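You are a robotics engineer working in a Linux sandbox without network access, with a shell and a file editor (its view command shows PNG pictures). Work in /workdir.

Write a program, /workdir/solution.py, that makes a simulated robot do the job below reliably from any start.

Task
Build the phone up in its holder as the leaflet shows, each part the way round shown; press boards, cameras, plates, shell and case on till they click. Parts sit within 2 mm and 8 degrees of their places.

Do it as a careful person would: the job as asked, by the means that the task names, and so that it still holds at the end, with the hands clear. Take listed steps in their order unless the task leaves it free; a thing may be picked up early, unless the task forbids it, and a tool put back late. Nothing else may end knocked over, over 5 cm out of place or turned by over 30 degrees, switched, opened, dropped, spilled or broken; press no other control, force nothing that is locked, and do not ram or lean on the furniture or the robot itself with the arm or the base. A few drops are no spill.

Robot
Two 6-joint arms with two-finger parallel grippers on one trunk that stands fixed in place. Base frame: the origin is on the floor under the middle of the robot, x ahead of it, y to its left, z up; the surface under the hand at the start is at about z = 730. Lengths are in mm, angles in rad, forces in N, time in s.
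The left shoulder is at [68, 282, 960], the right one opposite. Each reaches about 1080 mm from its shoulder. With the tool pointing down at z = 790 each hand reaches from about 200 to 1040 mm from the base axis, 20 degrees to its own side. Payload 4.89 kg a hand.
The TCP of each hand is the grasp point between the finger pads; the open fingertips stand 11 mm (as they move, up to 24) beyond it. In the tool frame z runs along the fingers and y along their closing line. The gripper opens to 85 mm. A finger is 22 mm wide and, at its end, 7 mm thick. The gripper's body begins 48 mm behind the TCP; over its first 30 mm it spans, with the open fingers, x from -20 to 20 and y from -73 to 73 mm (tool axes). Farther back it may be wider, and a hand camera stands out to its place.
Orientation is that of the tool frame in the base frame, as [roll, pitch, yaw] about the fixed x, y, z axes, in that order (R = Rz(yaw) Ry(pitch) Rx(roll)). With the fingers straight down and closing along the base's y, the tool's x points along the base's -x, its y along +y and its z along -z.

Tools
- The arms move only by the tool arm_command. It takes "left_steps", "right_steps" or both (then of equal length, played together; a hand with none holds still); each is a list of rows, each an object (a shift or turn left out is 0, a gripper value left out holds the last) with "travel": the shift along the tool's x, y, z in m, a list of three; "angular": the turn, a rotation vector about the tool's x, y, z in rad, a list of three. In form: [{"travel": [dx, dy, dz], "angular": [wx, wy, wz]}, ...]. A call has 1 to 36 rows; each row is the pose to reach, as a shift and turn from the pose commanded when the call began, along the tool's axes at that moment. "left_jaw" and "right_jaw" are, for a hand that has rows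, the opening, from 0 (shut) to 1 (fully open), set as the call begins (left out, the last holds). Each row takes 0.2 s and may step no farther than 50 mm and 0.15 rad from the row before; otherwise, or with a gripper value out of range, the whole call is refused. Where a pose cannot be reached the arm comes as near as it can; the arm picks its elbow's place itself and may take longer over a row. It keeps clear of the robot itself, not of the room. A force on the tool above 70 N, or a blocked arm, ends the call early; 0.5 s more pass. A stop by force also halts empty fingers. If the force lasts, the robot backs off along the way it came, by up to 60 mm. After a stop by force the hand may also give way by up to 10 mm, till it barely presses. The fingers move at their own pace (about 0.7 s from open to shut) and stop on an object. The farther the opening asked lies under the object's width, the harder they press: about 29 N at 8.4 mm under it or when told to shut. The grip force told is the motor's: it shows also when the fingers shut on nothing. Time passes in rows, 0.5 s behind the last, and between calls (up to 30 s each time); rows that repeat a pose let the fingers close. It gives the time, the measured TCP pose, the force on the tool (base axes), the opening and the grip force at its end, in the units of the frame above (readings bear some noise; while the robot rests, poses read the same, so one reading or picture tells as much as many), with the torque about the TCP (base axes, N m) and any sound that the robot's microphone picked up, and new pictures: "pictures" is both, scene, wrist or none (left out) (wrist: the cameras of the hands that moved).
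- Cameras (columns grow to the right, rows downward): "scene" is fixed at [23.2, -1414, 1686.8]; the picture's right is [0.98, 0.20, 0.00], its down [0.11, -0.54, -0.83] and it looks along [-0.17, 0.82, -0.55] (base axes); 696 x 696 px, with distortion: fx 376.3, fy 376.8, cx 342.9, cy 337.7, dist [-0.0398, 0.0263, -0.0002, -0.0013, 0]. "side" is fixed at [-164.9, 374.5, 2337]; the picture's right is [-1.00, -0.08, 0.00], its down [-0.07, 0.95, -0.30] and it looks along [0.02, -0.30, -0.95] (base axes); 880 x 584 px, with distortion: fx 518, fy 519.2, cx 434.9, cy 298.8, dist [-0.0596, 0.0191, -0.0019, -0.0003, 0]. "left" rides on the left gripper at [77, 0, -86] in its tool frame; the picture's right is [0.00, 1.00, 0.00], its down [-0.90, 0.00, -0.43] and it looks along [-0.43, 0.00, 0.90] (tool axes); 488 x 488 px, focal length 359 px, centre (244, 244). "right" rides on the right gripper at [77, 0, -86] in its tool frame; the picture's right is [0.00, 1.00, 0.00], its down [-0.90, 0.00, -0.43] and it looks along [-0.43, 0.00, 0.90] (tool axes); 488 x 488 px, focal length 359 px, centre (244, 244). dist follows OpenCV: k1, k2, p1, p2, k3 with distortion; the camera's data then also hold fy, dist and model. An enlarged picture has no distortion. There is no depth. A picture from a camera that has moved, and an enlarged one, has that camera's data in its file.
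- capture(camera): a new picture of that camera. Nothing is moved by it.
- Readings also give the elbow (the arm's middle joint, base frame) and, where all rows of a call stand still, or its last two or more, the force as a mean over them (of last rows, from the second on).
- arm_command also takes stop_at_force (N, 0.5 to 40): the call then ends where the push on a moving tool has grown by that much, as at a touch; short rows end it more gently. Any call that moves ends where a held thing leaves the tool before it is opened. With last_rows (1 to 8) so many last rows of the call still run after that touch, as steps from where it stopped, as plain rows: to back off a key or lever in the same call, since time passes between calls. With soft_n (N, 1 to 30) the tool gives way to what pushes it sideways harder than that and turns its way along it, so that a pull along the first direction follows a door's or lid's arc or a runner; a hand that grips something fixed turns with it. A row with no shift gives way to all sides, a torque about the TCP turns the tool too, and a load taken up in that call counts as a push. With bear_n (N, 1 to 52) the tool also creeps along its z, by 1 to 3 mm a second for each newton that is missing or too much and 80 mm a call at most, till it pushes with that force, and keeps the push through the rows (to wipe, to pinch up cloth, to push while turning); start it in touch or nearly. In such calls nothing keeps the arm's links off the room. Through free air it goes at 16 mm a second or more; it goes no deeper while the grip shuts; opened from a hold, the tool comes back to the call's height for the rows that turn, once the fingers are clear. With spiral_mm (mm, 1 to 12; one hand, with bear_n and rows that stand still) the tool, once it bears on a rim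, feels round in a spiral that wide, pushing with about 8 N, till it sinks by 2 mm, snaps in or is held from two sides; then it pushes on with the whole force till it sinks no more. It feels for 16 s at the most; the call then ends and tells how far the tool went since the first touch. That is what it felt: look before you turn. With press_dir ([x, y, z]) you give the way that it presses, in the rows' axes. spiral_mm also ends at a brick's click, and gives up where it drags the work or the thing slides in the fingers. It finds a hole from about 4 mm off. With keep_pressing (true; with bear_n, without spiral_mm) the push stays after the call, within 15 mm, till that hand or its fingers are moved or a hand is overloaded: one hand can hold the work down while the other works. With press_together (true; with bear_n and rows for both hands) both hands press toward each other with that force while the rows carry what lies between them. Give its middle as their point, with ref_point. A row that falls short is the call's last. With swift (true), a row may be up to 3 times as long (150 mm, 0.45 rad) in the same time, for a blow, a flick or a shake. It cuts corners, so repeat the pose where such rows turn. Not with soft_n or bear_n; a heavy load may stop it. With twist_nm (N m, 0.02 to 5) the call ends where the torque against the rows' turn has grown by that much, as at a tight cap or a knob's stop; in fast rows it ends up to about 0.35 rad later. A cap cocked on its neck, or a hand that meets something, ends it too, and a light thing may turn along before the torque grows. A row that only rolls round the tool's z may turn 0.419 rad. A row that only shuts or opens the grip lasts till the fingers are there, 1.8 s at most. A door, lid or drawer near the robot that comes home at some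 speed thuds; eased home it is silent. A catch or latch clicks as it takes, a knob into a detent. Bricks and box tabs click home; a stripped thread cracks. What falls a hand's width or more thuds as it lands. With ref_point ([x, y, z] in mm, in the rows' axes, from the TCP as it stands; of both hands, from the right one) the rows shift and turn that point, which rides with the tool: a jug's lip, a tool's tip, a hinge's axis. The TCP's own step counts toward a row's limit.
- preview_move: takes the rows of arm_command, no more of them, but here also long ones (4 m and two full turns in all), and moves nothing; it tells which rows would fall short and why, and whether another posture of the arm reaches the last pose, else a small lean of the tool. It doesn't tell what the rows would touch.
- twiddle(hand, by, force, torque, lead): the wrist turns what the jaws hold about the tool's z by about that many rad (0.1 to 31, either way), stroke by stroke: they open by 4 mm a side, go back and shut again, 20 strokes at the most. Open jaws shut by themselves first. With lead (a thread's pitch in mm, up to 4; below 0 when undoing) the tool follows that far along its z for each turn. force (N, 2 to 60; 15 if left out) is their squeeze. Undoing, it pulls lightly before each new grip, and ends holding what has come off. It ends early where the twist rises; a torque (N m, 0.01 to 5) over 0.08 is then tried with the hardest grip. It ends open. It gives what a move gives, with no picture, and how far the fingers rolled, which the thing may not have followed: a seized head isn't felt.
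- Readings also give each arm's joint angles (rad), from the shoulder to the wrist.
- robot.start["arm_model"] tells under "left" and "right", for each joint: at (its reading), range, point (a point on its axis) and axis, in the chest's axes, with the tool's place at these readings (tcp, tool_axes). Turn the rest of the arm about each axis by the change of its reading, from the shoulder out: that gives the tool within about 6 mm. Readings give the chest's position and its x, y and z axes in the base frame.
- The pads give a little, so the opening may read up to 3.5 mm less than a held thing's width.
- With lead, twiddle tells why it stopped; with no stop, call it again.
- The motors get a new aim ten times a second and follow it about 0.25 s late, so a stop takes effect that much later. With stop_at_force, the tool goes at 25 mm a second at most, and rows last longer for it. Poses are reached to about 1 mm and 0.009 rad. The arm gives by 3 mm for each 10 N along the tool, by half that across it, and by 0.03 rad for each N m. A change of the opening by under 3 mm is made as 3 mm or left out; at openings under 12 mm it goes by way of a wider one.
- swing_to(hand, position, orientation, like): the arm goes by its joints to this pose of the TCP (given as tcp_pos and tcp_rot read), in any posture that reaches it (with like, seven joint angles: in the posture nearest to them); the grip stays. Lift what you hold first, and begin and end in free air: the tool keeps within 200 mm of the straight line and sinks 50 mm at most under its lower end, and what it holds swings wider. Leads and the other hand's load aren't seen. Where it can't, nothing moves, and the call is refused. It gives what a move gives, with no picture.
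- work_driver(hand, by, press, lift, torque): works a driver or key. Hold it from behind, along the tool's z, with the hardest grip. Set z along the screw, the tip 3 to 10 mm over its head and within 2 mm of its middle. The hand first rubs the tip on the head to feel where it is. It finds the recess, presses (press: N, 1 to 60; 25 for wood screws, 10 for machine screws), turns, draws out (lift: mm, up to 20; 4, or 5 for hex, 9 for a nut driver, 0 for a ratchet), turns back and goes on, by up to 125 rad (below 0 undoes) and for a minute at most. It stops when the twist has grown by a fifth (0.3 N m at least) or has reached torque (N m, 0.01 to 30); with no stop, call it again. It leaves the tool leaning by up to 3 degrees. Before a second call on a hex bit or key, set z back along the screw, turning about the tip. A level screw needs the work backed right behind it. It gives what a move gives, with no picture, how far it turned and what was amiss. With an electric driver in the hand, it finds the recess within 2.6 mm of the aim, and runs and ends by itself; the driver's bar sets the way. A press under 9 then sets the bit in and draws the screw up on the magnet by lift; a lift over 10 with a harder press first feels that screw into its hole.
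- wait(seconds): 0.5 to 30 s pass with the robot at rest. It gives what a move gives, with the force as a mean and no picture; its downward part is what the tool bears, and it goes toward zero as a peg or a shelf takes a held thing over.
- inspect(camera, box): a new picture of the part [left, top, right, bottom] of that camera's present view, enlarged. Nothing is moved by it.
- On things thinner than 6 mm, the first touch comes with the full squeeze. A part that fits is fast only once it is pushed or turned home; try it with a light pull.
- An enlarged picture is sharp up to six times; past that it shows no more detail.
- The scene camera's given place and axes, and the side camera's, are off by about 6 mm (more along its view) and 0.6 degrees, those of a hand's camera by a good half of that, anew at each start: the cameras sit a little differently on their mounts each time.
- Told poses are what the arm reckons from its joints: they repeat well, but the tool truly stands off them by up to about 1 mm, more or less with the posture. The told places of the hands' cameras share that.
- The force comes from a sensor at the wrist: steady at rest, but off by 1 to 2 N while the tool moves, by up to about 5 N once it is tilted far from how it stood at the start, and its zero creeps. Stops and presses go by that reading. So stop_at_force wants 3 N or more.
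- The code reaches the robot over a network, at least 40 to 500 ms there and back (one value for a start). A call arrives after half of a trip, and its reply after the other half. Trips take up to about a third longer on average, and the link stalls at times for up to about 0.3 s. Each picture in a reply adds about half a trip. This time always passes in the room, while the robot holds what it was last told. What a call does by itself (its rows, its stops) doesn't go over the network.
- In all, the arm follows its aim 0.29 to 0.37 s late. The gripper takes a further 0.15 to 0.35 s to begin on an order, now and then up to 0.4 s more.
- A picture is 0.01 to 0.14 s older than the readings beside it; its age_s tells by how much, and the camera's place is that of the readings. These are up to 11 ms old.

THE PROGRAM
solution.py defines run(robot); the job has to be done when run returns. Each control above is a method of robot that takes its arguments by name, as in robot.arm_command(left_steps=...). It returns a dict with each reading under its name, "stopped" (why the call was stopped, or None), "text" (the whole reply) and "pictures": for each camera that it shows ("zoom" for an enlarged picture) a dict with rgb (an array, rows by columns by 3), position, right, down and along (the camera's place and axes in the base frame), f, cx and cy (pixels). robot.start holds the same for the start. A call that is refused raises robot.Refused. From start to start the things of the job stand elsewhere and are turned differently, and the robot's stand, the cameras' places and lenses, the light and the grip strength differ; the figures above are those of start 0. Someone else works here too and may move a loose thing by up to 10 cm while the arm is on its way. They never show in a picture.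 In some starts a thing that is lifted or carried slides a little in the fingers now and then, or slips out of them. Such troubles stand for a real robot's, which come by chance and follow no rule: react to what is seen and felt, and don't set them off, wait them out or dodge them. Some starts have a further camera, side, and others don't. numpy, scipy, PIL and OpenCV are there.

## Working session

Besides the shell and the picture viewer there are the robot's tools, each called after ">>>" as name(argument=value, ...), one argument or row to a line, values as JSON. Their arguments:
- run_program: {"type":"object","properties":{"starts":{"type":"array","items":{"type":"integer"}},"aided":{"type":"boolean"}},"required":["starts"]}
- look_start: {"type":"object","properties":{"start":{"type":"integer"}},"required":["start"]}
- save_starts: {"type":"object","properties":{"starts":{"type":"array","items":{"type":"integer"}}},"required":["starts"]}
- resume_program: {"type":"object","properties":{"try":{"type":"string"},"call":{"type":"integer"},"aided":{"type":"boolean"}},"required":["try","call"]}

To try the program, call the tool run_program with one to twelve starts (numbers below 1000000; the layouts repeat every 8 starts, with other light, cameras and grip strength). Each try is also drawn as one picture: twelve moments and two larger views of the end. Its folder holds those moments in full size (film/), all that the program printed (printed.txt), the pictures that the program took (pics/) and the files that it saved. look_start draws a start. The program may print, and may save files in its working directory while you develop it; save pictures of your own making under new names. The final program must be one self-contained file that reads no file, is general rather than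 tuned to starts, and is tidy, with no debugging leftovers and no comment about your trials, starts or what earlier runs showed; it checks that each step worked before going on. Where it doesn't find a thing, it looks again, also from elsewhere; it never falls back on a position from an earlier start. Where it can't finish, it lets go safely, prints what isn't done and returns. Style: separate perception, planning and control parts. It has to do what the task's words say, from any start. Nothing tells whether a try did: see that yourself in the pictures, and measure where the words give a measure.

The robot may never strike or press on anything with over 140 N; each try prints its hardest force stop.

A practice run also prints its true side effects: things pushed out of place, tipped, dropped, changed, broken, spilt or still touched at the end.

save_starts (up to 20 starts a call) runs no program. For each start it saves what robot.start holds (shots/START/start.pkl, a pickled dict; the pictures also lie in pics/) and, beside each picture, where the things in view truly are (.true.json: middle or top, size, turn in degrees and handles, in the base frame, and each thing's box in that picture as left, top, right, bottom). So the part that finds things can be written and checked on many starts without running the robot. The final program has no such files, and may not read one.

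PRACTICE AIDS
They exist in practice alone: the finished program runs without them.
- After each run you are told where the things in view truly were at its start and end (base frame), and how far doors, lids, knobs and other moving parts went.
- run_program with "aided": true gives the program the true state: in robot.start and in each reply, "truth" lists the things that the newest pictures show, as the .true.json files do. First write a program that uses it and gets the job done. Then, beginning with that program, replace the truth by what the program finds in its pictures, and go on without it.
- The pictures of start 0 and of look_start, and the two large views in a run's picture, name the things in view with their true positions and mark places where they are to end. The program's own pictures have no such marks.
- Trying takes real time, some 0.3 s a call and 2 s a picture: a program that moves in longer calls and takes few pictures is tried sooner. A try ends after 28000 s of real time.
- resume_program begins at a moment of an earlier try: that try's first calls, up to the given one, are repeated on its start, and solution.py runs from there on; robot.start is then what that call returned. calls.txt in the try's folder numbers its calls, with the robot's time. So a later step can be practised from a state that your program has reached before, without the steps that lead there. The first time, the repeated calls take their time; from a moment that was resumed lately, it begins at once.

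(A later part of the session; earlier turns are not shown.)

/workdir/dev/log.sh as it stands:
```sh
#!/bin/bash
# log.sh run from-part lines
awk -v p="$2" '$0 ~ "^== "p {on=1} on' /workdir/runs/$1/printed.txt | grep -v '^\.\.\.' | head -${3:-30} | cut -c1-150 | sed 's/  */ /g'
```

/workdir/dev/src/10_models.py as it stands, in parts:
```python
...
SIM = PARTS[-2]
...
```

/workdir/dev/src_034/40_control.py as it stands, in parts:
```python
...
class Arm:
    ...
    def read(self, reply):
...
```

```bash
cd /workdir && dev/log.sh 035_start51 vibration 75
```

```text
== vibration motor (call 149, cpu 36)
 #157 measure 0.76/0.61/0.88 [-139.7 139.9 -11. ] [-0. 0. -0.2]
 plan 6.4 w 7.2 bite 2.9 slack 2.5 at [4.6 0. 2.1] pick -0/0 -> [19. 30. 3.] -0/0
 #160 follow 0.86/0.78 [-0.27 -0.11 0.01] [0. 0.7 0.2] open 12.2
 #165 gripped 0.69/0.41 [ 0.29 -0.02 0.01] [-0.1 -0.3 -0.7] open 7.2
 #168 in_hand 0.93 open 7.2
 drop 4.8 left -0.1 [ 0.6 0.2 -0.5] [-0.24 0.15 4.74]
 #179 measure 0.89/0.00/0.80 seat [-0.12 -1.01 6.32] [-178.4 -0.4 20.9]
 #179 in_place 0.56/0.30/0.70 [-0.24 -0.69 -0.32] [0.1 0.5 0.5]
 plan 9.4 w 7.2 bite 0.5 slack 1.7 at [ 5.3 0. -3.3] pick 0/-7 -> [-139. 195. -5.] 90/-20
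 #182 follow 0.86/0.75 [ 0.13 -0.18 -0.07] [-0.2 0.3 -0.5] open 10.6
 #189 gripped 0.59/0.42 [ 0.39 0.5 -0.14] [-0.1 -0.7 0.2] open 6.1
 #192 in_hand 0.78 SLID [2.65 0.01 2.46] 15.4 open 5.7
 drop 0.0 left -0.8 [-2.7 0.2 -0.5] [-0.27 0.79 0.79]
 #203 measure 0.34/0.00/0.44 [-141.3 194.1 -7.9] [ -9.4 127.4 117.8]
 #210 measure 0.53/0.00/0.65 [-173.1 118. -10.3] [-156.2 0.3 1.1]
 #218 measure 0.19/0.00/0.50 [-238.9 111.5 -27.2] [ -5.3 125.3 41.3]
 #226 measure 0.36/0.31/0.51 [ 81. 272. -12.1] [148.7 -18. -93.9]
 #230 measure 0.39/0.45/0.57 [ 38.1 139.7 -8.1] [-79. -79.3 62.2]
 #234 measure 0.48/0.00/0.41 [ 71.4 273.3 -6.9] [ 6.2 167.9 -10.6]
 #242 measure 0.17/0.00/0.90 [-236.5 6.8 -11. ] [ 127.2 -127.4 0. ]
 #252 measure 0.92/0.00/0.79 seat [ 0.07 -1.29 6.85] [-178.1 -0.6 21.6]
 plan 8.0 w 7.2 bite 0.8 slack 2.5 at [ 5.3 0. -2.9] pick 0/-6 -> [-139. 195. -5.] 90/-20
 #255 follow 0.87/0.77 [-0.23 -0.28 0.08] [-0.1 0.4 -0.2] open 12.2
 #262 gripped 0.57/0.43 [0.03 0.18 0.01] [ 0.1 1.6 -1. ] open 6.1
 #265 in_hand 0.93 SLID [3.78 0.02 2.26] 28.8 open 6.1
 drop 0.0 left 0.3 [-3.9 -0.9 -0.4] [ 0.41 -0.12 -0.26]
 #276 measure 0.25/0.00/0.44 [-140.1 194.4 -8.7] [ 0.6 127. 127. ]
 #282 measure 0.54/0.00/0.59 [-172.9 118.5 -8. ] [-178.1 -1. -20.7]
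 #290 measure 0.15/0.05/0.54 [-235.2 109.7 -27. ] [-32. 21.6 -88.8]
 #298 measure 0.29/0.00/0.41 [ 76.2 270.4 -23.6] [-20.2 97.8 -18.6]
 #302 measure 0.26/0.02/0.47 [ 38.8 143. -12.4] [ 0. -0. -180.]
 #306 measure 0.34/0.00/0.27 [ 82.2 273.1 -21.8] [69.2 69.4 69.4]
 #314 measure 0.37/0.12/0.81 [-239.9 -1.2 -18.7] [17. 17.4 88.8]
 #318 measure 0.53/0.00/0.89 [-238.6 -9.7 -12.1] [-127.1 -127.5 -0. ]
 #322 measure 0.32/0.00/0.49 [-170.3 117.6 -20.4] [-79.9 57.3 29.9]
 #332 measure 0.89/0.00/0.71 seat [-0.1 -1.32 6.38] [177.8 0.5 15.2]
 no plan
 nudge (array([4. , 0. , 3.6]), 60, array([-11.5, -27.7, 0. ]))
 #335 dragged [0. 0. 0.] F [-0.2 0.7 1.3]
 #341 measure 0.85/0.00/0.75 seat [-0.17 -1.27 6.42] [179.1 0.7 14.9]
 no plan
 nudge (array([2. , 0. , 3.6]), 90, array([30., 0., 0.]))
 #344 dragged [0. 0. 0.] F [0. 0.2 1.9]
 #350 measure 0.90/0.00/0.80 seat [ 0.14 -1.42 6.32] [-178.5 -0.3 21. ]
 plan 9.4 w 7.2 bite 0.5 slack 1.7 at [ 5.3 0. -3.3] pick 0/-7 -> [-139. 195. -5.] 90/-20
 #353 follow 0.89/0.75 [-0.2 -0.26 0.06] [-0. 0.4 -0.4] open 10.6
 #359 gripped 0.64/0.33 [ 0.14 1.23 -0.08] [0. 0.9 0.2] open 5.7
 #362 in_hand 0.99 SLID [-0.73 -0. -1.9 ] 13.9 open 5.7
 drop 0.0 left 1.2 [-2.7 -0.7 -0.5] [-0.65 0.13 -1.17]
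 #373 measure 0.22/0.00/0.46 [-139.8 195.8 -6.3] [ -0. 180. -0.]
 #379 measure 0.54/0.00/0.63 [-172.9 118. -10.4] [-156.1 -0.3 -1.3]
 #385 measure 0.53/0.00/0.63 [-173. 118.6 -10.8] [180. -0.2 0. ]
 #389 measure 0.36/0.12/0.80 [-240.5 107.3 -19.3] [23.3 25.2 87.4]
 #393 measure 0.29/0.07/0.86 [-238.5 100.9 -17.1] [-0. 0. 90.]
 #401 measure 0.38/0.26/0.38 [ 72.8 272.2 -12. ] [-26.8 -20.9 -12. ]
 #405 measure 0.48/0.00/0.44 [ 71.3 273.4 -7.1] [ 6.3 167.6 -11.3]
 #409 measure 0.29/0.36/0.65 [-43.2 139.8 -4.8] [154.5 -2. -90.8]
 #415 measure 0.26/0.10/0.51 [-240.2 -3.9 -27.9] [ 0. 90. -0.]
 #425 measure 0.88/0.00/0.81 seat [-0.01 -1.38 6.57] [-177.7 -0.9 21.4]
 plan 8.2 w 7.2 bite 0.5 slack 2.5 at [ 6. 0. -3.3] pick 0/-6 -> [-139. 195. -5.] 90/-20
 #428 follow 0.86/0.78 [-0.01 -0.06 -0. ] [-0.2 0.4 -0.1] open 12.2
 #434 gripped 0.63/0.46 [ 0.05 1.03 -0.02] [-0.1 1.5 -0.1] open 6.5
 #437 in_hand 0.85 SLID [-0.53 0. -1.68] 14.9 open 6.1
 drop 0.0 left 1.8 [-2.9 -0.1 -1. ] [ 0.26 -0.47 -1.83]
 #448 measure 0.21/0.00/0.38 [-138.5 192.9 -9.1] [-112. -111.7 22.7]
 #454 measure 0.54/0.00/0.60 [-173.1 118.4 -10.9] [ 0.1 180. -0. ]
 #460 measure 0.34/0.13/0.81 [-240.1 104.1 -18. ] [15.6 15.6 89. ]
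 #466 measure 0.32/0.18/0.88 [-239.8 95.4 -18. ] [65.3 65.8 71.4]
 #474 measure 0.31/0.00/0.41 [ 75.9 269.8 -23.2] [-29.8 102. -9.8]
 #478 measure 0.39/0.31/0.55 [ 83.1 271. -14.9] [-94. -64.9 66.8]
 #482 measure 0.38/0.00/0.54 [ 35.6 139.5 -6.5] [127.1 127.5 -0. ]
 #488 measure 0.29/0.31/0.81 [-238.2 4.4 -19.2] [-0. -0. 89.9]
 #492 measure 0.34/0.08/0.82 [-239.9 -3.8 -18.3] [11.5 15.9 88.9]
 #498 measure 0.47/0.00/0.39 [ 71.8 274.2 -8.8] [ 11.5 160.1 -23.2]
```

```bash
cd /workdir/dev && cat show.py | head -30; python3 show.py 330 4 035_51:157,179,252,332 035_52:369,387,401; grep -n "stopped\|T: tcp\|Trying" ../runs/035_start51/printed.txt | cut -c1-170 | head -40
```

```text
"""show.py size cols run:call,call ...: overlays of the records at these calls"""
from lib import *
ims=[]
for a in sys.argv[3:]:
    r,want=a.split(':'); r=r.replace('_','_start'); want=[int(c) for c in want.split(',')]; done=set()
    for e in recs(r)[::-1][::-1]:
        if e['calls'][-1] in want and (e['calls'][-1],e['kind']) not in done:
            done.add((e['calls'][-1],e['kind']))
            for k,c in enumerate(e['calls']):
                ims.append(label(overlay(rview(r,e,k),[(SHAPES[e['part']],e['out'])]),'%s %d %s'%(r[9:],c,e['kind'])))
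sheet(ims,int(sys.argv[2]),'a',int(sys.argv[1]))
156:  #718 T: tcp-aim [ 0.17 -0.42  0.04] F [-0.3  0.7  0.7] open 0.0 
157:Trying again: the fingers did not close on the vibration motor.
167:  #782 T: tcp-aim [0. 0. 0.] F [-0.4 -1.   0.7] open 85.1 
168:  #787 T: tcp-aim [-0.34  0.46  0.5 ] F [-0.6  1.3 -0.1] open 85.1 
171:  #788 T: tcp-aim [0. 0. 0.] F [-0.8  0.3  0.3] open 85.1 
172:  #793 T: tcp-aim [-0.22  0.45  0.59] F [-0.6  1.1  0.5] open 85.1 
176:  #796 T: tcp-aim [0. 0. 0.] F [-0.6 -0.9  0.7] open 85.1 
177:  #801 T: tcp-aim [-0.64  0.48  0.14] F [-1.1  1.2 -0.4] open 85.1 
181:  #804 T: tcp-aim [0. 0. 0.] F [-0.3 -0.6  1.3] open 85.1 
182:  #809 T: tcp-aim [-0.25  0.43  0.05] F [-0.3  1.5  0.3] open 85.1 
185:  #810 T: tcp-aim [0. 0. 0.] F [-1.2 -0.5 -0.1] open 85.1 
186:  #815 T: tcp-aim [-0.37 -0.36 -0.62] F [-0.9  1.5  0.1] open 85.1 
189:  #818 T: tcp-aim [0. 0. 0.] F [-2.3 -1.6  2.3] open 85.1 
190:  #823 T: tcp-aim [-1.43  1.06  0.  ] F [-1.   0.7  0.5] open 85.1 
194:  #826 T: tcp-aim [0. 0. 0.] F [-0.6 -1.4  0.4] open 85.1 
195:  #831 T: tcp-aim [-0.4  -0.01  0.17] F [-0.9  1.1  0.1] open 85.1 
199:  #834 T: tcp-aim [0. 0. 0.] F [-1.1 -1.7  1.2] open 85.1 
200:  #838 T: tcp-aim [ 0.09  0.73 -0.66] F [-1.4  0.7  0. ] open 85.1 
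204:  #841 T: tcp-aim [0. 0. 0.] F [-0.9 -1.1  0.8] open 85.1 
205:  #846 T: tcp-aim [-0.46  0.77 -0.91] F [-1.2  0.6  0.5] open 85.1 
209:  #853 T: tcp-aim [0. 0. 0.] F [-0.5 -0.9  1. ] open 85.1 
215:  #913 T: tcp-aim [0. 0. 0.] F [-2.6  7.  37.2] open 85.5 
216:  #914 T: tcp-aim [0. 0. 0.] F [-2.6  7.  37.2] open 85.5 
228:  #976 T: tcp-aim [0. 0. 0.] F [-0.1 -1.   0.6] open 85.1 
229:  #981 T: tcp-aim [-0.67 -0.22  0.52] F [-1.9  1.1  2.2] open 85.5 
232:  #982 T: tcp-aim [0. 0. 0.] F [-1.9 -0.2  2.3] open 85.5 
233:  #987 T: tcp-aim [-1.01  0.67 -0.94] F [-0.7  1.4  0.3] open 85.1 
236:  #988 T: tcp-aim [0. 0. 0.] F [-0.5  0.   0.9] open 85.1 
237:  #993 T: tcp-aim [-0.15  0.2   0.14] F [-0.5  1.1  0.1] open 85.1 
240:  #994 T: tcp-aim [0. 0. 0.] F [-0.1 -0.5  0.7] open 85.1 
241:  #999 T: tcp-aim [-0.98 -0.02 -0.28] F [-1.1  1.2  0. ] open 85.1 
244:  #1004 T: tcp-aim [0. 0. 0.] F [-0.5 -0.9  0.8] open 85.1 
245:  #1008 T: tcp-aim [-0.76  0.41  0.23] F [-0.5  1.5  1. ] open 85.1 
249:  #1011 T: tcp-aim [0. 0. 0.] F [-0.4 -1.2  0.9] open 85.1 
250:  #1015 T: tcp-aim [ 0.16 -0.67  0.55] F [-0.4  1.3  1. ] open 85.1 
253:  #1018 T: tcp-aim [0. 0. 0.] F [-0.5 -1.4  0.7] open 85.1 
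254:  #1023 T: tcp-aim [-0.3   0.35  0.32] F [-0.9  1.3  0.6] open 85.1 
257:  #1028 T: tcp-aim [0. 0. 0.] F [-0.6 -0.3  1.3] open 85.1 
258:  #1032 T: tcp-aim [-0.3   0.35  0.19] F [-0.2  1.   0.7] open 85.1 
262:  #1035 T: tcp-aim [0. 0. 0.] F [ 0.  -0.9  0.5] open 85.1 
```

View /workdir/pics/a.png

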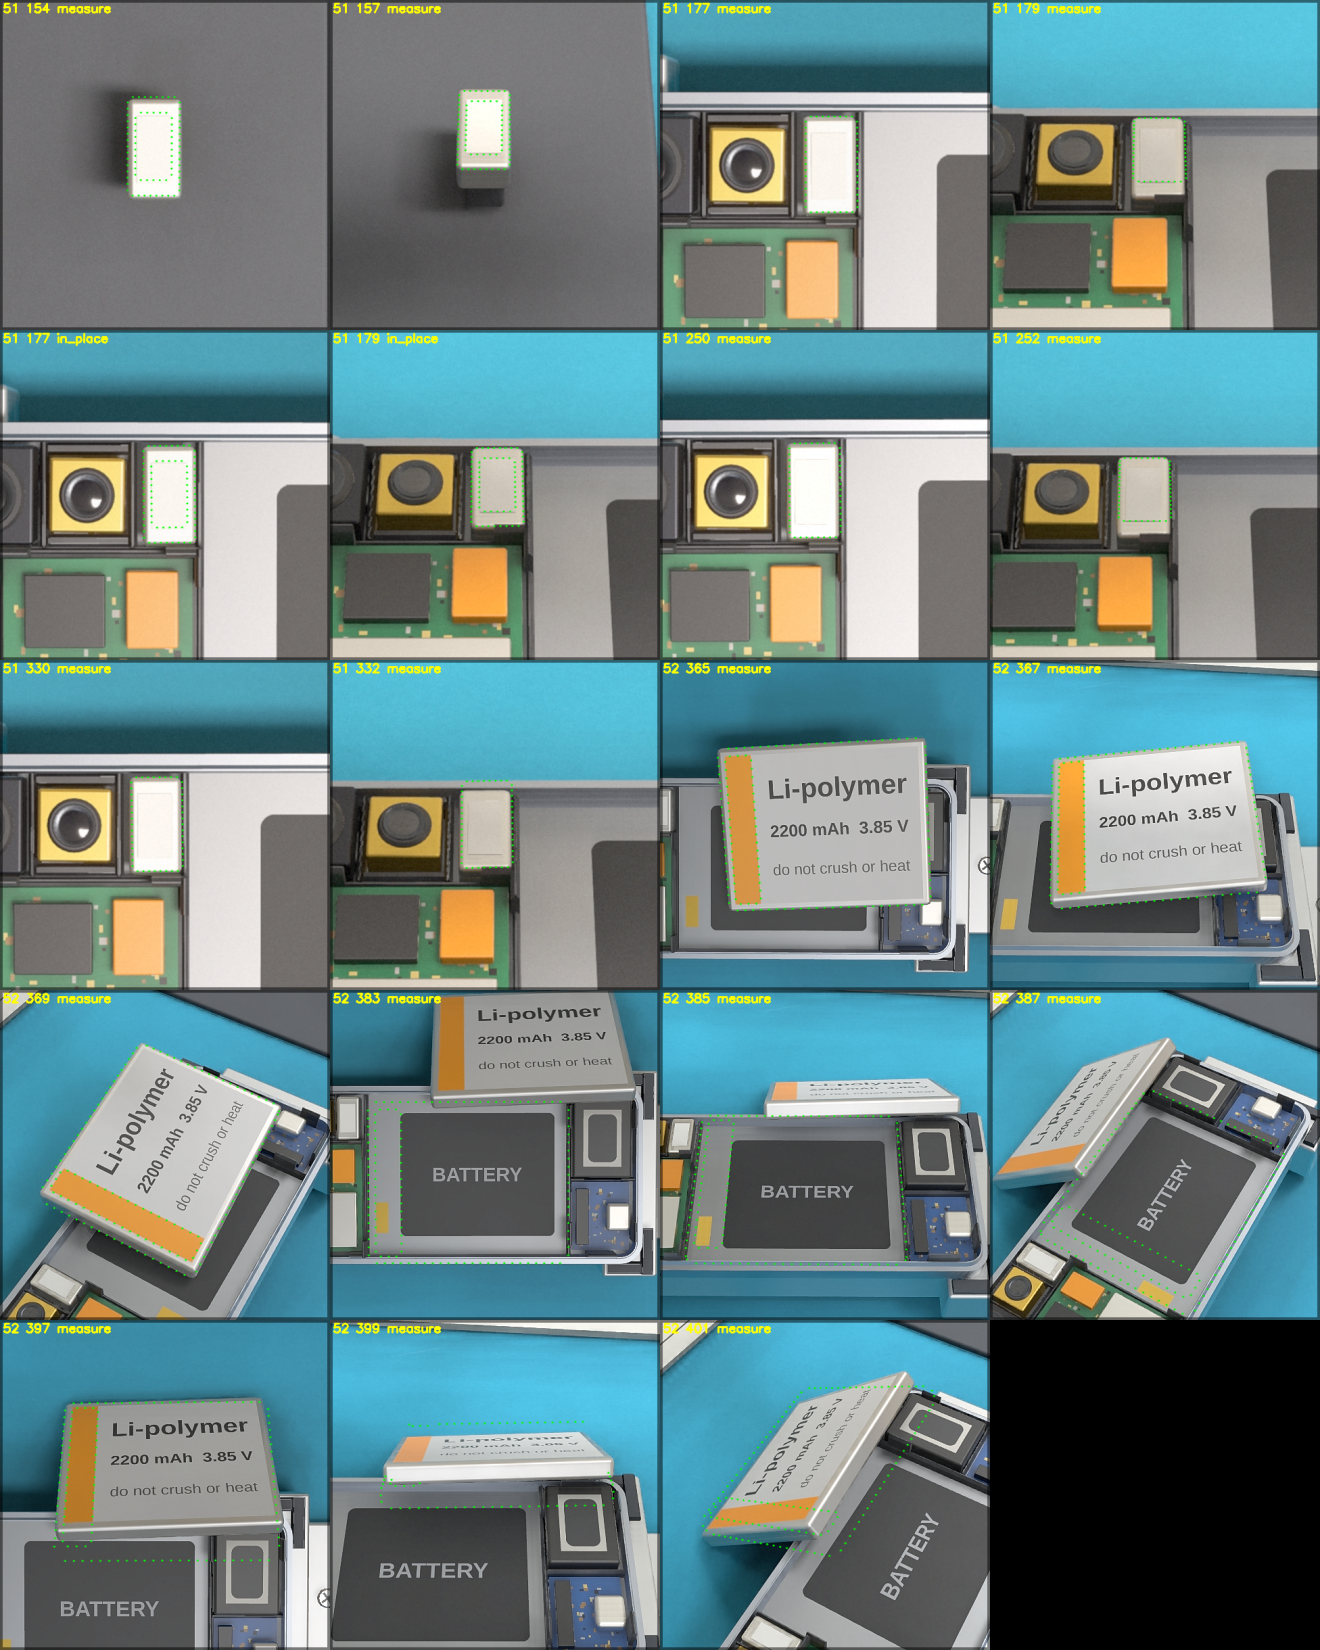

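```bash
cd /workdir && sed -n '148,232p' runs/035_start51/printed.txt | grep -v "T: tcp-aim \[.*open 85.1" | cut -c1-175 | sed 's/  */ /g'; grep -n "Trying" runs/035_start51/printed.txt | cut -c1-150; sed -n '905,920p' runs/035_start51/calls.txt | cut -c1-260
```

```text
 #681 measure 0.22/0.38/0.82 [-98.3 405.1 -10.4] [ 91.9 -87.1 -60.3]
 #689 measure 0.24/0.00/0.80 [-98.4 406.1 -11.7] [104.5 -98.9 -47.6]
 #695 measure 0.21/0.00/0.92 [111.1 308.1 -5.6] [116.3 3.3 -2.3]
 #699 measure 0.27/0.39/0.79 [112.4 297.5 3.5] [-44.6 6. 6.5]
 #707 measure 0.86/0.00/0.69 seat [-0.9 -1.13 6.85] [180. 0.8 -0. ]
 #711 measure 0.83/0.00/0.86 seat [ 0.24 -1.11 8.23] [-175.8 -0.5 37. ]
 plan 4.9 w 7.2 bite 3.3 slack 2.5 at [-9.4 0. 4.4] pick 0/4 -> [-139. 195. -5.] 90/-20
 #714 follow 0.67/0.79 [ 0.44 -0.01 -0.14] [ 0. 0.2 -0.1] open 12.5
 #718 T: tcp-aim [ 0.17 -0.42 0.04] F [-0.3 0.7 0.7] open 0.0 
Trying again: the fingers did not close on the vibration motor.
 #727 measure 0.60/0.51/0.74 seat [ 0.06 -1.16 0.1 ] [0. 0. 0.1]
 #735 measure 0.26/0.01/0.32 [ 32. 136.4 -17.3] [ 0.1 90. -0.1]
 #745 measure 0.65/0.57/0.79 seat [ 0.19 -1.14 0.01] [0. 0. 0.3]
 #751 measure 0.70/0.61/0.76 seat [ 0.24 -1.33 0.03] [0. 0. 0.1]
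 #757 measure 0.39/0.57/0.73 [-10.6 59.8 16.6] [ 76.2 -87.9 63.9]
 #767 measure 0.33/0.14/0.40 [ 77.3 273.4 -17.5] [-32.1 -0.1 -0.1]
 #773 measure 0.29/0.00/0.28 [ 35.4 139.6 -10.2] [-127.5 -127. -0. ]
 #779 measure 0.18/0.01/0.25 [ 35.4 139.6 -15.2] [ 0. -0. 89.8]
 #782 left hand out of reach, approached as far as the arm can: row 2 (row 2: joint 3 at its end (1 is at the shoulder); short by 11.0 mm and 0.0 rad)
 #787 measure 0.32/0.00/0.59 [ 64.8 -192.7 0. ] [ -0.1 -180. -0. ]
 #788 left hand out of reach, approached as far as the arm can: row 8 (row 8: joint 3 at its end (1 is at the shoulder); short by 5.0 mm and 0.105 rad)
 #793 measure 0.44/0.00/0.77 [ 58.1 -187.6 -9.8] [-50.2 85.8 91.2]
 #794 left hand out of reach, approached as far as the arm can: row 11 (row 11: joint 3 at its end (1 is at the shoulder); short by 7.0 mm and 0.105 rad)
 #796 left hand out of reach, approached as far as the arm can: row 1 (row 1: joint 3 at its end (1 is at the shoulder); short by 3.0 mm and 0.052 rad)
 #801 measure 0.44/0.00/0.90 [ 69.8 -147.9 -10.8] [ 0.1 90. -0.1]
 #802 left hand out of reach, approached as far as the arm can: row 11 (row 11: joint 3 at its end (1 is at the shoulder); short by 7.0 mm and 0.105 rad)
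 #804 left hand out of reach, approached as far as the arm can: row 1 (row 1: joint 3 at its end (1 is at the shoulder); short by 4.0 mm and 0.052 rad)
 #809 measure 0.44/0.00/0.89 [ 70. -147.7 -11. ] [-0. 90. 0.]
 #810 left hand out of reach, approached as far as the arm can: row 9 (row 9: joint 3 at its end (1 is at the shoulder); short by 7.0 mm and 0.122 rad)
 #815 measure 0.31/0.00/0.56 [ 65.1 -192.9 -0.3] [-180. -0.2 0. ]
 #818 left hand out of reach, approached as far as the arm can: row 4 (row 4: joint 3 at its end (1 is at the shoulder); short by 21.0 mm and 0.0 rad)
 #823 measure 0.24/0.00/0.83 [200. 102.7 6. ] [ -20.2 -157.5 24.5]
 #824 left hand out of reach, approached as far as the arm can: row 12 (row 12: joint 3 at its end (1 is at the shoulder); short by 7.0 mm and 0.122 rad)
 #826 left hand out of reach, approached as far as the arm can: row 1 (row 1: joint 3 at its end (1 is at the shoulder); short by 4.0 mm and 0.052 rad)
 #831 measure 0.48/0.00/0.87 [213.3 110.8 -1.3] [ 3.7 77.3 -1.5]
 #832 left hand out of reach, approached as far as the arm can: row 11 (row 11: joint 3 at its end (1 is at the shoulder); short by 7.0 mm and 0.105 rad)
 #834 left hand out of reach, approached as far as the arm can: row 1 (row 1: joint 3 at its end (1 is at the shoulder); short by 4.0 mm and 0.052 rad)
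 #838 measure 0.24/0.07/0.82 [218.8 87.1 -11.6] [27.9 30. 78.2]
 #839 left hand out of reach, approached as far as the arm can: row 10 (row 10: joint 3 at its end (1 is at the shoulder); short by 5.0 mm and 0.087 rad)
 #841 left hand out of reach, approached as far as the arm can: row 1 (row 1: joint 3 at its end (1 is at the shoulder); short by 5.0 mm and 0.087 rad)
 #846 measure 0.35/0.33/0.84 [228.1 82.1 -10.1] [ 7.2 7.6 83.1]
 #852 measure 0.01/0.01/0.85 [192.1 218.6 6.5] [-0. 0. 7.7]
 #853 left hand out of reach, approached as far as the arm can: row 10 (row 10: joint 3 at its end (1 is at the shoulder); short by 25.0 mm and 0.087 rad)
 #862 measure 0.13/0.18/0.76 [-239.7 5.6 -16.5] [-58.8 39.2 90. ]
 #871 measure 0.23/0.05/0.45 [-176.3 124.6 -21.7] [11.1 89.3 36.7]
 #878 measure 0.07/0.06/0.88 [-230.6 115.9 -20.7] [ -0. -0. 180.]
 #888 measure 0.30/0.00/0.53 [-175.7 -121.5 -13.8] [ 112.1 -116. 26. ]
 #897 measure 0.24/0.14/0.80 [110.6 311.9 -14.8] [105.9 0.2 0. ]
 #913 T: tcp-aim [0. 0. 0.] F [-2.6 7. 37.2] open 85.5 
 #914 T: tcp-aim [0. 0. 0.] F [-2.6 7. 37.2] open 85.5 
 #914 measure 0.37/0.35/0.81 [166.8 452.4 -16.7] [-87.7 -87.8 55.2]
 #928 measure 0.47/0.00/0.90 [164.9 444. -9. ] [ 92. 100.2 38. ]
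 #943 measure 0.13/0.00/0.89 [150.2 51. -3.4] [69.3 69.3 69.3]
 #946 left hand out of reach, approached as far as the arm can: row 8 (row 8: joint 3 at its end (1 is at the shoulder); short by 5.0 mm and 0.017 rad)
 #948 left hand out of reach, approached as far as the arm can: row 1 (row 1: joint 3 at its end (1 is at the shoulder); short by 3.0 mm and 0.017 rad)
 #955 measure 0.13/0.00/0.89 [149.6 20.1 -3.4] [69.3 69.3 69.3]
 #956 left hand out of reach, approached as far as the arm can: row 12 (row 12: joint 3 at its end (1 is at the shoulder); short by 4.0 mm and 0.052 rad)
 #958 left hand out of reach, approached as far as the arm can: row 1 (row 1: joint 3 at its end (1 is at the shoulder); short by 4.0 mm and 0.035 rad)
 #965 measure 0.13/0.00/0.88 [149.7 10.5 -6.4] [69.3 69.3 69.3]
 #971 measure 0.15/0.01/0.31 [ 44.1 139.5 -15. ] [ 0. -0. 90.3]
 #976 left hand out of reach, approached as far as the arm can: row 4 (row 4: joint 3 at its end (1 is at the shoulder); short by 9.0 mm and 0.035 rad)
 #981 T: tcp-aim [-0.67 -0.22 0.52] F [-1.9 1.1 2.2] open 85.5 
 #981 measure 0.35/0.46/0.84 [260.5 1.2 6.8] [ -13.7 -109.3 -137.8]
 #982 left hand out of reach, approached as far as the arm can: row 4 (row 4: joint 3 at its end (1 is at the shoulder); short by 5.0 mm and 0.087 rad)
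 #982 T: tcp-aim [0. 0. 0.] F [-1.9 -0.2 2.3] open 85.5 
157:Trying again: the fingers did not close on the vibration motor.
276:Trying again: the left arm was stopped in row 14 (left hand): the force on the tool passed its limit at 75 N (the readings are from after the stop
358:Trying again: the left arm was stopped in row 11 (left hand): the force on the tool passed its limit at 70 N (the readings are from after the stop
400:Trying again: the left arm was stopped in row 4 (left hand): the force on the tool passed its limit at 114 N (the readings are from after the stop
445:Trying again: the left arm was stopped in row 4 (left hand): the force on the tool passed its limit at 81 N (the readings are from after the stop)
484:Trying again: the left arm was stopped in row 4 (left hand): the force on the tool passed its limit at 79 N (the readings are from after the stop)
528:Trying again: the left arm was stopped in row 4 (left hand): the force on the tool passed its limit at 101 N (the readings are from after the stop
576:Trying again: the left arm was stopped in row 3 (left hand): the force on the tool passed its limit at 95 N (the readings are from after the stop)
678:Trying again: the left arm was stopped in row 13 (left hand): the force on the tool passed its limit at 76 N (the readings are from after the stop
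905 1643.1 s preview_move
906 1644.3 s arm_command
907 1647.3 s arm_command
908 1647.4 s inspect
909 1647.6 s preview_move
910 1648.8 s arm_command
911 1652.2 s arm_command
912 1653.4 s arm_command
913 1655.0 s arm_command
914 1655.1 s preview_move
915 1659.2 s arm_command
916 1663.2 s arm_command
917 1664.4 s arm_command
918 1666.2 s arm_command
919 1666.3 s inspect
920 1667.8 s arm_command
```

```bash
cd /workdir && for n in 276 358 400 445 484 528 576 678; do sed -n "$((n-4)),$((n-1))p" runs/035_start51/printed.txt | cut -c1-125 | sed 's/  */ /g; s/left hand out of reach, approached as far as the arm can//'; echo; done; ls runs/035_start51/film | head -20
```

```text
 #1069 measure 0.20/0.00/0.52 [-239.7 118.3 -26.5] [ 0.4 133.1 1.5]
 #1080 measure 0.15/0.08/0.55 [-240.2 -97.7 -18.3] [ 0.2 90. -0.2]
 #1084 stopped in row 14 (left hand): the force on the tool passed its limit at 75 N (the readings are from after the stop);
 #1084 T: tcp-aim [0. 0. 0.] F [-5.6 -6.2 4.3] open 85.9 stopped in row 14 (left hand): the force on the tool passed 

 #1382 measure 0.20/0.00/0.82 [-198.7 292. -14.1] [-78.3 8.4 14. ]
 #1390 measure 0.26/0.04/0.37 [-175. -124.3 -22.8] [-52.3 81.2 72.3]
 #1394 stopped in row 11 (left hand): the force on the tool passed its limit at 70 N (the readings are from after the stop);
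 #1394 T: tcp-aim [0. 0. 0.] F [-1.7 -7.8 2.3] open 86.3 stopped in row 11 (left hand): the force on the tool passed 

 #1551 T: tcp-aim [0. 0. 0.] F [-12.3 2.7 62.8] open 85.5 
 #1551 measure 0.47/0.00/0.86 [164.7 441.7 -7.4] [97. 99.6 45.6]
 #1553 stopped in row 4 (left hand): the force on the tool passed its limit at 114 N (the readings are from after the stop);
 #1553 T: tcp-aim [0. 0. 0.] F [16.9 5.7 -4.8] open 82.1 stopped in row 4 (left hand): the force on the tool passed i

 #1712 T: tcp-aim [0. 0. 0.] F [-13.4 3.6 64.3] open 85.5 
 #1712 measure 0.33/0.00/0.85 [170.8 445.8 -12.8] [68.6 70.4 70.4]
 #1714 stopped in row 4 (left hand): the force on the tool passed its limit at 81 N (the readings are from after the stop); 
 #1714 T: tcp-aim [0. 0. 0.] F [4.4 3.3 5.7] open 79.0 stopped in row 4 (left hand): the force on the tool passed i

 #1858 T: tcp-aim [0. 0. 0.] F [-14.7 3.8 67.7] open 85.5 
 #1858 measure 0.51/0.00/0.86 [164.8 443.2 -7.5] [ 98.2 100.1 46.3]
 #1860 stopped in row 4 (left hand): the force on the tool passed its limit at 79 N (the readings are from after the stop); 
 #1860 T: tcp-aim [0. 0. 0.] F [6.3 2.1 6.1] open 81.3 stopped in row 4 (left hand): the force on the tool passed i

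 #2012 T: tcp-aim [0. 0. 0.] F [-13.8 4.4 65.4] open 85.5 
 #2012 measure 0.29/0.39/0.87 [165.3 445.7 -10.8] [ -40.1 27.4 -100.7]
 #2014 stopped in row 4 (left hand): the force on the tool passed its limit at 101 N (the readings are from after the stop);
 #2014 T: tcp-aim [0. 0. 0.] F [6.6 4. 6.2] open 79.4 stopped in row 4 (left hand): the force on the tool passed i

 #2196 T: tcp-aim [0. 0. 0.] F [-13.3 2.8 61.5] open 85.5 
 #2196 measure 0.33/0.66/0.83 [165. 442.3 -10. ] [37.5 38.7 85.4]
 #2198 stopped in row 3 (left hand): the force on the tool passed its limit at 95 N (the readings are from after the stop); 
 #2198 T: tcp-aim [0. 0. 0.] F [20.5 0.9 -5. ] open 80.6 stopped in row 3 (left hand): the force on the tool passed i

 #2530 measure 0.21/0.24/0.82 [-216.1 -254.5 -21. ] [34.9 33.8 85.4]
 #2537 measure 0.11/0.07/0.54 [-213.7 -249.9 -23.3] [-0. 0. 89.9]
 #2540 stopped in row 13 (left hand): the force on the tool passed its limit at 76 N (the readings are from after the stop);
 #2540 T: tcp-aim [0. 0. 0.] F [-5.4 -6.6 6.8] open 85.9 stopped in row 13 (left hand): the force on the tool passed 

00_0s.png
01_69s.png
02_222s.png
03_444s.png
04_760s.png
05_1170s.png
06_1606s.png
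07_2440s.png
08_2855s.png
09_3338s.png
10_4113s.png
11_4790s.png
```

View /workdir/runs/035_start51/film.png

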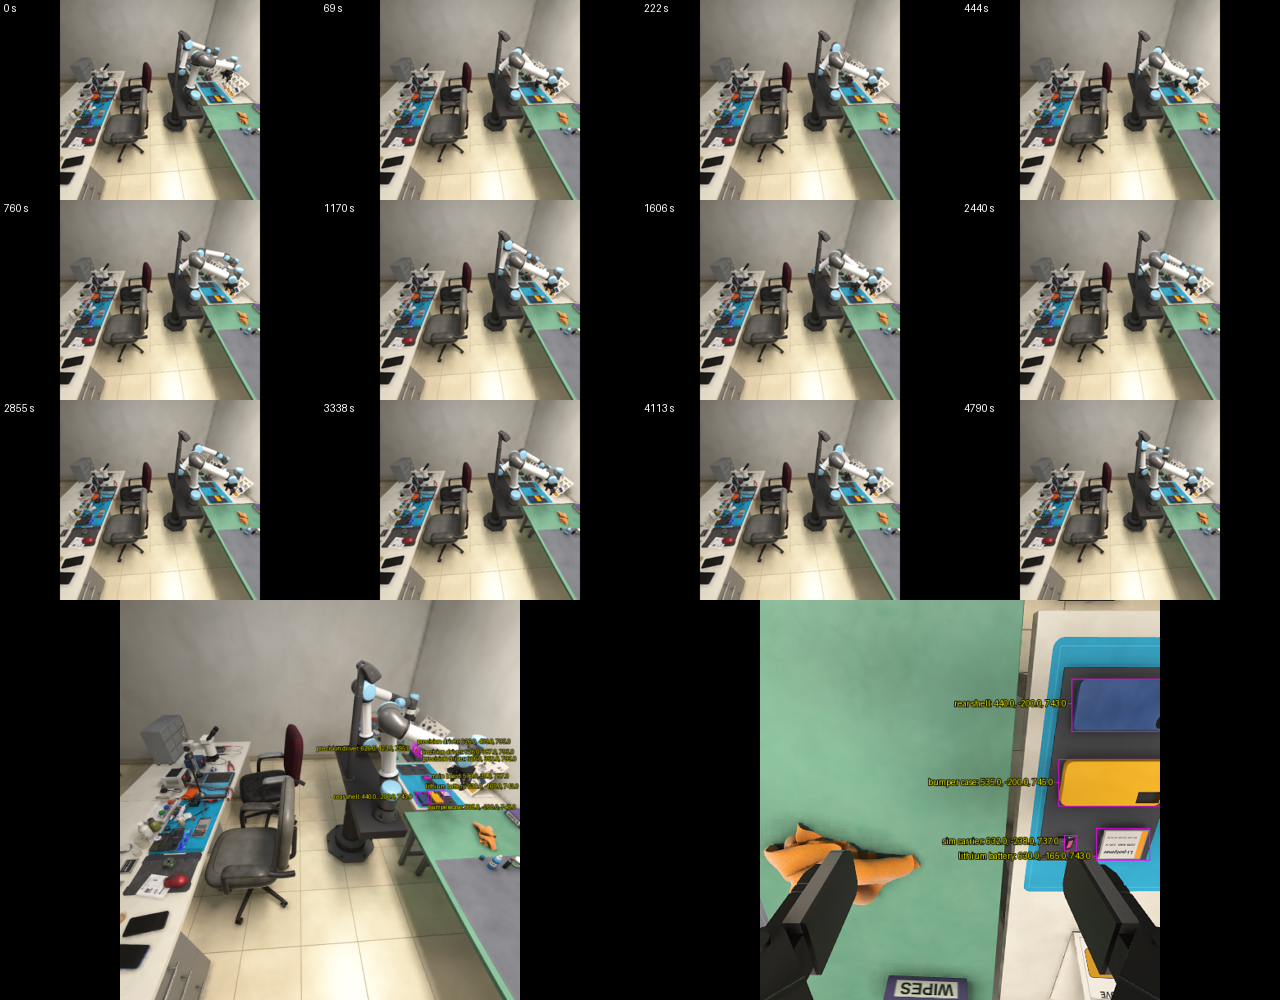

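```bash
cd /workdir && dev/log.sh 035_start50 SIM 62 | cut -c1-130; dev/log.sh 035_start54 SIM 32 | cut -c1-130
```

```text
== SIM carrier (call 478, cpu 94)
 #485 measure 0.75/0.75/0.78 [ 53.4 -238.7 -13.3] [-28.4 4. -13.9]
 plan 3.2 w 22.9 bite 4.2 slack 2.5 at [ 0. -4.9 -2. ] pick -104/-17 -> [ 50. -250. -10.] -90/12
 #490 follow 0.65/0.77 [-0.2 -0. 0.07] [-1.3 0.5 -0.1] open 28.0
 #495 gripped 0.66/0.69 [-0.01 0.67 -0.06] [-2. -0.4 0.5] open 23.2
 #498 in_hand 0.92 open 23.2
 drop 0.0 left -0.2 [1.5 0.2 3.2] [-0.24 0.3 -0.23]
 #509 measure 0.80/0.80/0.84 [ 50.2 -249.1 -11.1] [0. 0. 1.4]
 plan 4.5 w 14.3 bite 4.0 slack 1.7 at [-8.4 0. -1.7] pick 2/-12 -> [-32. 39. 3.] 0/-12
 #512 follow 0.81/0.84 [-0.48 -0.06 -0.04] [-0. -0.1 -0.1] open 17.6
 #517 gripped 0.60/0.84 [0.59 0.08 0.13] [-0.4 -0.2 -0.1] open 14.4
 #520 in_hand 0.89 open 14.4
 #525 in_hand 0.87 open 14.4
 try 0 0 [-10.33 0.47 -1.91 0. 0. -0.01]
 got [-7.57 0.36 -1.94 0. 0.01 -0.01] [-0.3 0.4 0.6]
 try 0 0.4 [-10.53 -0.53 -1.51 0. 0. -0.01]
 got [-7.53 0.46 -1.71 0. 0. -0.01] [ 0.2 -0.2 0.2]
 try 0 -0.4 [-10.73 -0.23 -2.61 0. 0. -0.01]
 got [-7.73 0.46 -2.61 0. 0. -0.01] [-0.1 -0.1 0.5]
 try 0 0.8 [-10.63 0.17 -1.31 0. 0. -0.01]
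 got [-7.67 0.16 -1.34 0. 0.01 -0.01] [-0.1 0.3 0.6]
 try 0 -0.8 [-10.63 0.27 -3.41 0. 0. -0.01]
 got [-7.53 0.16 -3.41 0. 0. -0.01] [-0.3 0. 0.7]
 try 0.6 0 [-10.83 0.27 -2.61 0. 0. -0.01]
 got [-7.57 1.06 -2.64 0. 0.01 -0.01] [-0.8 0.1 0.7]
 try -0.6 0 [-10.33 -0.73 -2.21 0. 0. -0.01]
 got [-7.53 -0.84 -2.31 0. 0. -0.01] [-0.1 0.3 0.6]
 try 0 1.2 [-10.63 0.17 -1.11 0. 0. -0.01]
 got [-7.57 0.26 -1.14 0. 0.01 -0.01] [0.1 0.4 0.2]
 try 0 -1.2 [-10.93 -0.13 -3.61 0. 0. -0.01]
 got [-6.47 -0.14 -4.04 0. 0.01 -0.01] [-0.7 0.1 0. ]
 #544 T: tcp-aim [ 0.64 0.19 -1.86] F [0.5 0. 0.1] open 14.4 
Trying again: the SIM carrier does not go into its slot.
 #558 measure 0.77/0.77/0.84 [ 48.8 -249.4 -10.2] [-0. 0. 1.7]
 plan 3.7 w 14.3 bite 4.0 slack 2.5 at [-14. 0. -2.2] pick 2/0 -> [-32. 39. 3.] 0/0
 #561 follow 0.78/0.86 [ 0.01 -0.11 0.09] [ 0.1 0.1 -0. ] open 19.2
 #566 gripped 0.64/0.86 [0.62 0.2 0.02] [ 3.2 -0.2 -1.5] open 14.8
 #569 in_hand 0.93 open 14.8
 #574 in_hand 0.91 open 14.8
 try 0 0 [-10.38 -0.12 0.02 0. -0. 0. ]
 got [-2.94 -0.3 -0.54 0. -0. -0. ] [ 2.6 0.7 -0.4]
 #583 measure 0.78/0.78/0.72 [-35.9 38.7 1.1] [ -0.1 -14. 1.3]
 #583 in_place 0.62/0.62/0.65 [-1.57 -0.15 0.95] [-0.1 0.3 1. ]
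 pushed 17.675905007489966 [0. 0.3 1.2]
 pushed 17.17590873245085 [-1.4 0.5 0.9]
 #592 measure 0.67/0.67/0.83 [-32.6 38.6 2.6] [ 0. 0. -179.3]
 plan 6.8 w 14.3 bite 4.0 slack 2.5 at [ 8.4 0. -1.7] pick 1/-12 -> [ 50. -250. -10.] 0/-12
 #595 follow 0.53/0.40 [ 3.9 0.12 -0.71] [-0.2 -2.3 -0.2] open 18.8
 #595 T: tcp-aim [-0.01 -0.34 -0.08] F [0.4 0.9 0.5] open 18.8 
Trying again: the SIM carrier no longer lies where it was.
 #604 measure 0.68/0.68/0.62 [-34.8 38.8 1.2] [ 1.4 -13. 1.2]
 pushed 17.176680737323323 [-1. 0.2 1.6]
 pushed 16.776683717291927 [-0.7 0.4 2. ]
 #615 measure 0.82/0.82/0.73 [-34.7 38.7 0.8] [ 1. -11.4 0.9]
 pushed 17.077067484751673 [0.2 0.2 1.1]
 pushed 16.676684462284175 [-1.4 0.5 1.4]
 #626 measure 0.85/0.85/0.77 [-34.3 38.8 1.7] [ 1. -9.5 0.4]
 pushed 16.87668297229981 [-0.2 0.6 1. ]
 pushed 16.37630069482442 [-0.5 0.4 1.7]
 #637 measure 0.86/0.86/0.73 [-33.9 38.7 1.9] [ 0.9 -8.2 0.5]
 pushed 15.9770756796656 [-0.7 0.3 1.3]
 pushed 13.377481051898528 [1.2 0.3 0.3]
== SIM carrier (call 555, cpu 88)
 #562 measure 0.79/0.79/0.90 [ 51.8 -249.3 -10.7] [ 0. 0. -5.2]
 plan 10.8 w 14.3 bite 1.2 slack 2.5 at [-11.2 0. 4.4] pick -5/20 -> [-32. 39. 3.] -0/20
 #565 follow 0.68/0.90 [0. 0.11 0.06] [ 0.3 -0.3 -0.6] open 18.8
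 #571 gripped 0.68/0.74 [ 0.42 -0.02 -0.15] [-0.1 -2.3 0.1] open 14.8
 #574 in_hand 0.87 open 14.8
 #579 in_hand 0.96 open 14.8
 try 0 0 [-10.91 0.09 -1.27 0. -0. 0. ]
 got [-7.96 -0.31 -1.18 0. 0. -0. ] [-1.6 1.1 -1.6]
 try 0 0.4 [-10.31 -0.11 -1.17 0. -0. -0. ]
 got [-7.68 -0.41 -1.28 0. 0.01 -0. ] [-0.7 0.6 -1.1]
 try 0 -0.4 [-10.66 0.27 -2.07 0. -0. 0. ]
 got [-7.86 -0.43 -1.97 0. -0. 0. ] [-1.1 0.6 -1. ]
 try 0 0.8 [-10.36 0.47 -0.57 0. -0. 0. ]
 got [-1.86 0.37 -0.37 0. -0. 0. ] [-1.3 1.1 -1.6]
 #594 measure 0.72/0.72/0.82 seat [-14.91 0.15 1.07] [ 0. 0. 179.8]
 #594 in_place 0.61/0.61/0.65 [-0.13 0.11 1.77] [-0. 3.8 -0.2]
 plan 7.9 w 14.3 bite 3.7 slack 2.5 at [ 9.8 0. -1.7] pick -0/-12 -> [ 51. -250. -10.] -0/-12
 #597 follow 0.50/0.31 [ 0.13 0.09 -0.01] [0.5 0.7 0. ] open 18.8
 #597 T: tcp-aim [ 0.05 0.02 -1.38] F [-0.5 -0.3 0.1] open 18.8 
Trying again: the SIM carrier no longer lies where it was.
 #606 measure 0.62/0.62/0.63 [-34.3 39. 1.6] [ 0.5 -6.5 -0.5]
 #614 measure 0.67/0.67/0.59 [-34.2 39.3 2.5] [ 0.7 -9.2 0.2]
 #620 measure 0.85/0.85/0.71 [-34.3 39.1 1.7] [ 0.5 -8. -0.2]
 pushed 16.329113234532773 [-0.4 -0.2 -0.6]
 pushed 15.328930698571801 [-0.6 0. -0.3]
 #631 measure 0.87/0.87/0.66 [-32.7 39. 2.2] [ 0.3 -5.5 -0.1]
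 pushed -0.4715200765595737 [-1.1 -0.2 -0.6]
== bumper case (call 637, cpu 106)
 #647 measure 0.92/0.89/0.79 [ -51.9 -204.2 -9.6] [ 0. -0. 3.5]
 plan 0.6 w 61.0 bite 7.5 slack 2.5 at [ 0. -0. 3.1] pick -87/0 -> [-0. -0. 3.] -90/0
 #650 follow 0.92/0.71 [0.08 0.53 0.24] [-0.1 -0.1 0. ] open 66.0
```

```bash
cd /workdir && python3 - <<'EOF'
import glob,re,numpy as np
np.set_printoptions(precision=2,suppress=True,linewidth=170)
L=[];Z=[];G=[];O={}
for f in sorted(glob.glob('runs/03[15]_start*/printed.txt')+glob.glob('runs/023_start*/printed.txt')):
    t=open(f).read(); l=[float(x) for x in re.findall(r'drop \S+ left (\S+)',t)]; L+=l
    z=[float(x.split()[2]) for x in re.findall(r'try 0 0 \[(.*?)\]',t)]; Z+=z
    if '035' in f: print(f[14:16],' '.join('%.1f'%x for x in l),'| SIM',z)
print(np.percentile(L,[1,5,25,50,75,95,99]),np.round(sorted(Z),1))
EOF
grep -h "row's line" runs/035_start5*/printed.txt | head -2; grep -rh "row's line" runs/01*/printed.txt 2>/dev/null | head -2 | cut -c1-420
```

```text
48 0.2 0.0 0.4 -0.2 0.0 -0.2 -0.5 0.1 -0.3 0.3 0.3 1.3 -0.2 1.2 | SIM [-0.97]
49 -0.0 0.1 0.9 0.2 0.3 0.2 0.7 0.1 -0.3 -0.3 0.6 -0.2 -0.4 1.3 -0.4 0.9 | SIM [0.35]
50 0.5 0.5 1.0 0.7 0.1 0.3 -0.4 0.3 0.0 1.1 0.2 1.0 -0.2 1.1 | SIM [-1.91, 0.02]
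51 -0.1 -0.4 0.2 -0.1 -0.8 0.3 1.2 1.8 -0.6 -0.5 | SIM []
52 0.1 0.1 0.5 -0.0 0.4 -0.2 0.9 -0.4 -0.2 | SIM []
53 0.2 -0.0 -0.3 -0.2 0.1 -0.0 0.5 0.5 -0.5 1.0 -0.0 1.2 1.1 0.8 1.6 1.2 | SIM [-0.07]
54 -0.2 -0.4 -0.7 0.2 1.5 -0.8 0.1 -0.1 -0.4 -0.6 -0.5 -0.3 -0.7 -0.6 1.1 | SIM [-1.27]
55 0.1 -0.4 0.4 0.1 0.0 0.1 -0.2 -0.1 -0.3 0.2 0.1 -0.2 1.1 -0.3 0.3 -0.5 9.0 | SIM [-0.95]
56 0.1 -0.3 -0.0 0.2 0.3 0.5 0.6 0.7 -0.6 0.8 1.0 -0.4 0.9 1.1 | SIM [0.17]
57 0.2 -0.6 -0.4 -0.3 -0.3 0.2 0.4 0.2 0.5 -0.2 0.0 -0.3 -0.4 0.2 0.1 1.0 | SIM [-0.05]
58 0.1 -0.6 -0.2 0.7 -0.3 0.1 -0.8 1.0 0.9 1.1 -0.4 0.5 -0.7 1.1 | SIM [-1.03]
59 0.5 0.6 0.7 0.1 -0.0 0.2 0.4 0.1 -0.7 -0.5 -0.2 -0.1 0.6 0.3 0.7 1.7 0.9 1.2 | SIM [0.6]
[-0.7  -0.6  -0.2   0.1   0.5   1.2   1.68] [-1.9 -1.6 -1.3 -1.2 -1.  -1.  -1.  -0.9 -0.8 -0.4 -0.2 -0.2 -0.2 -0.2 -0.2 -0.1 -0.   0.   0.2  0.4  0.6  0.6  0.6  0.6]
```

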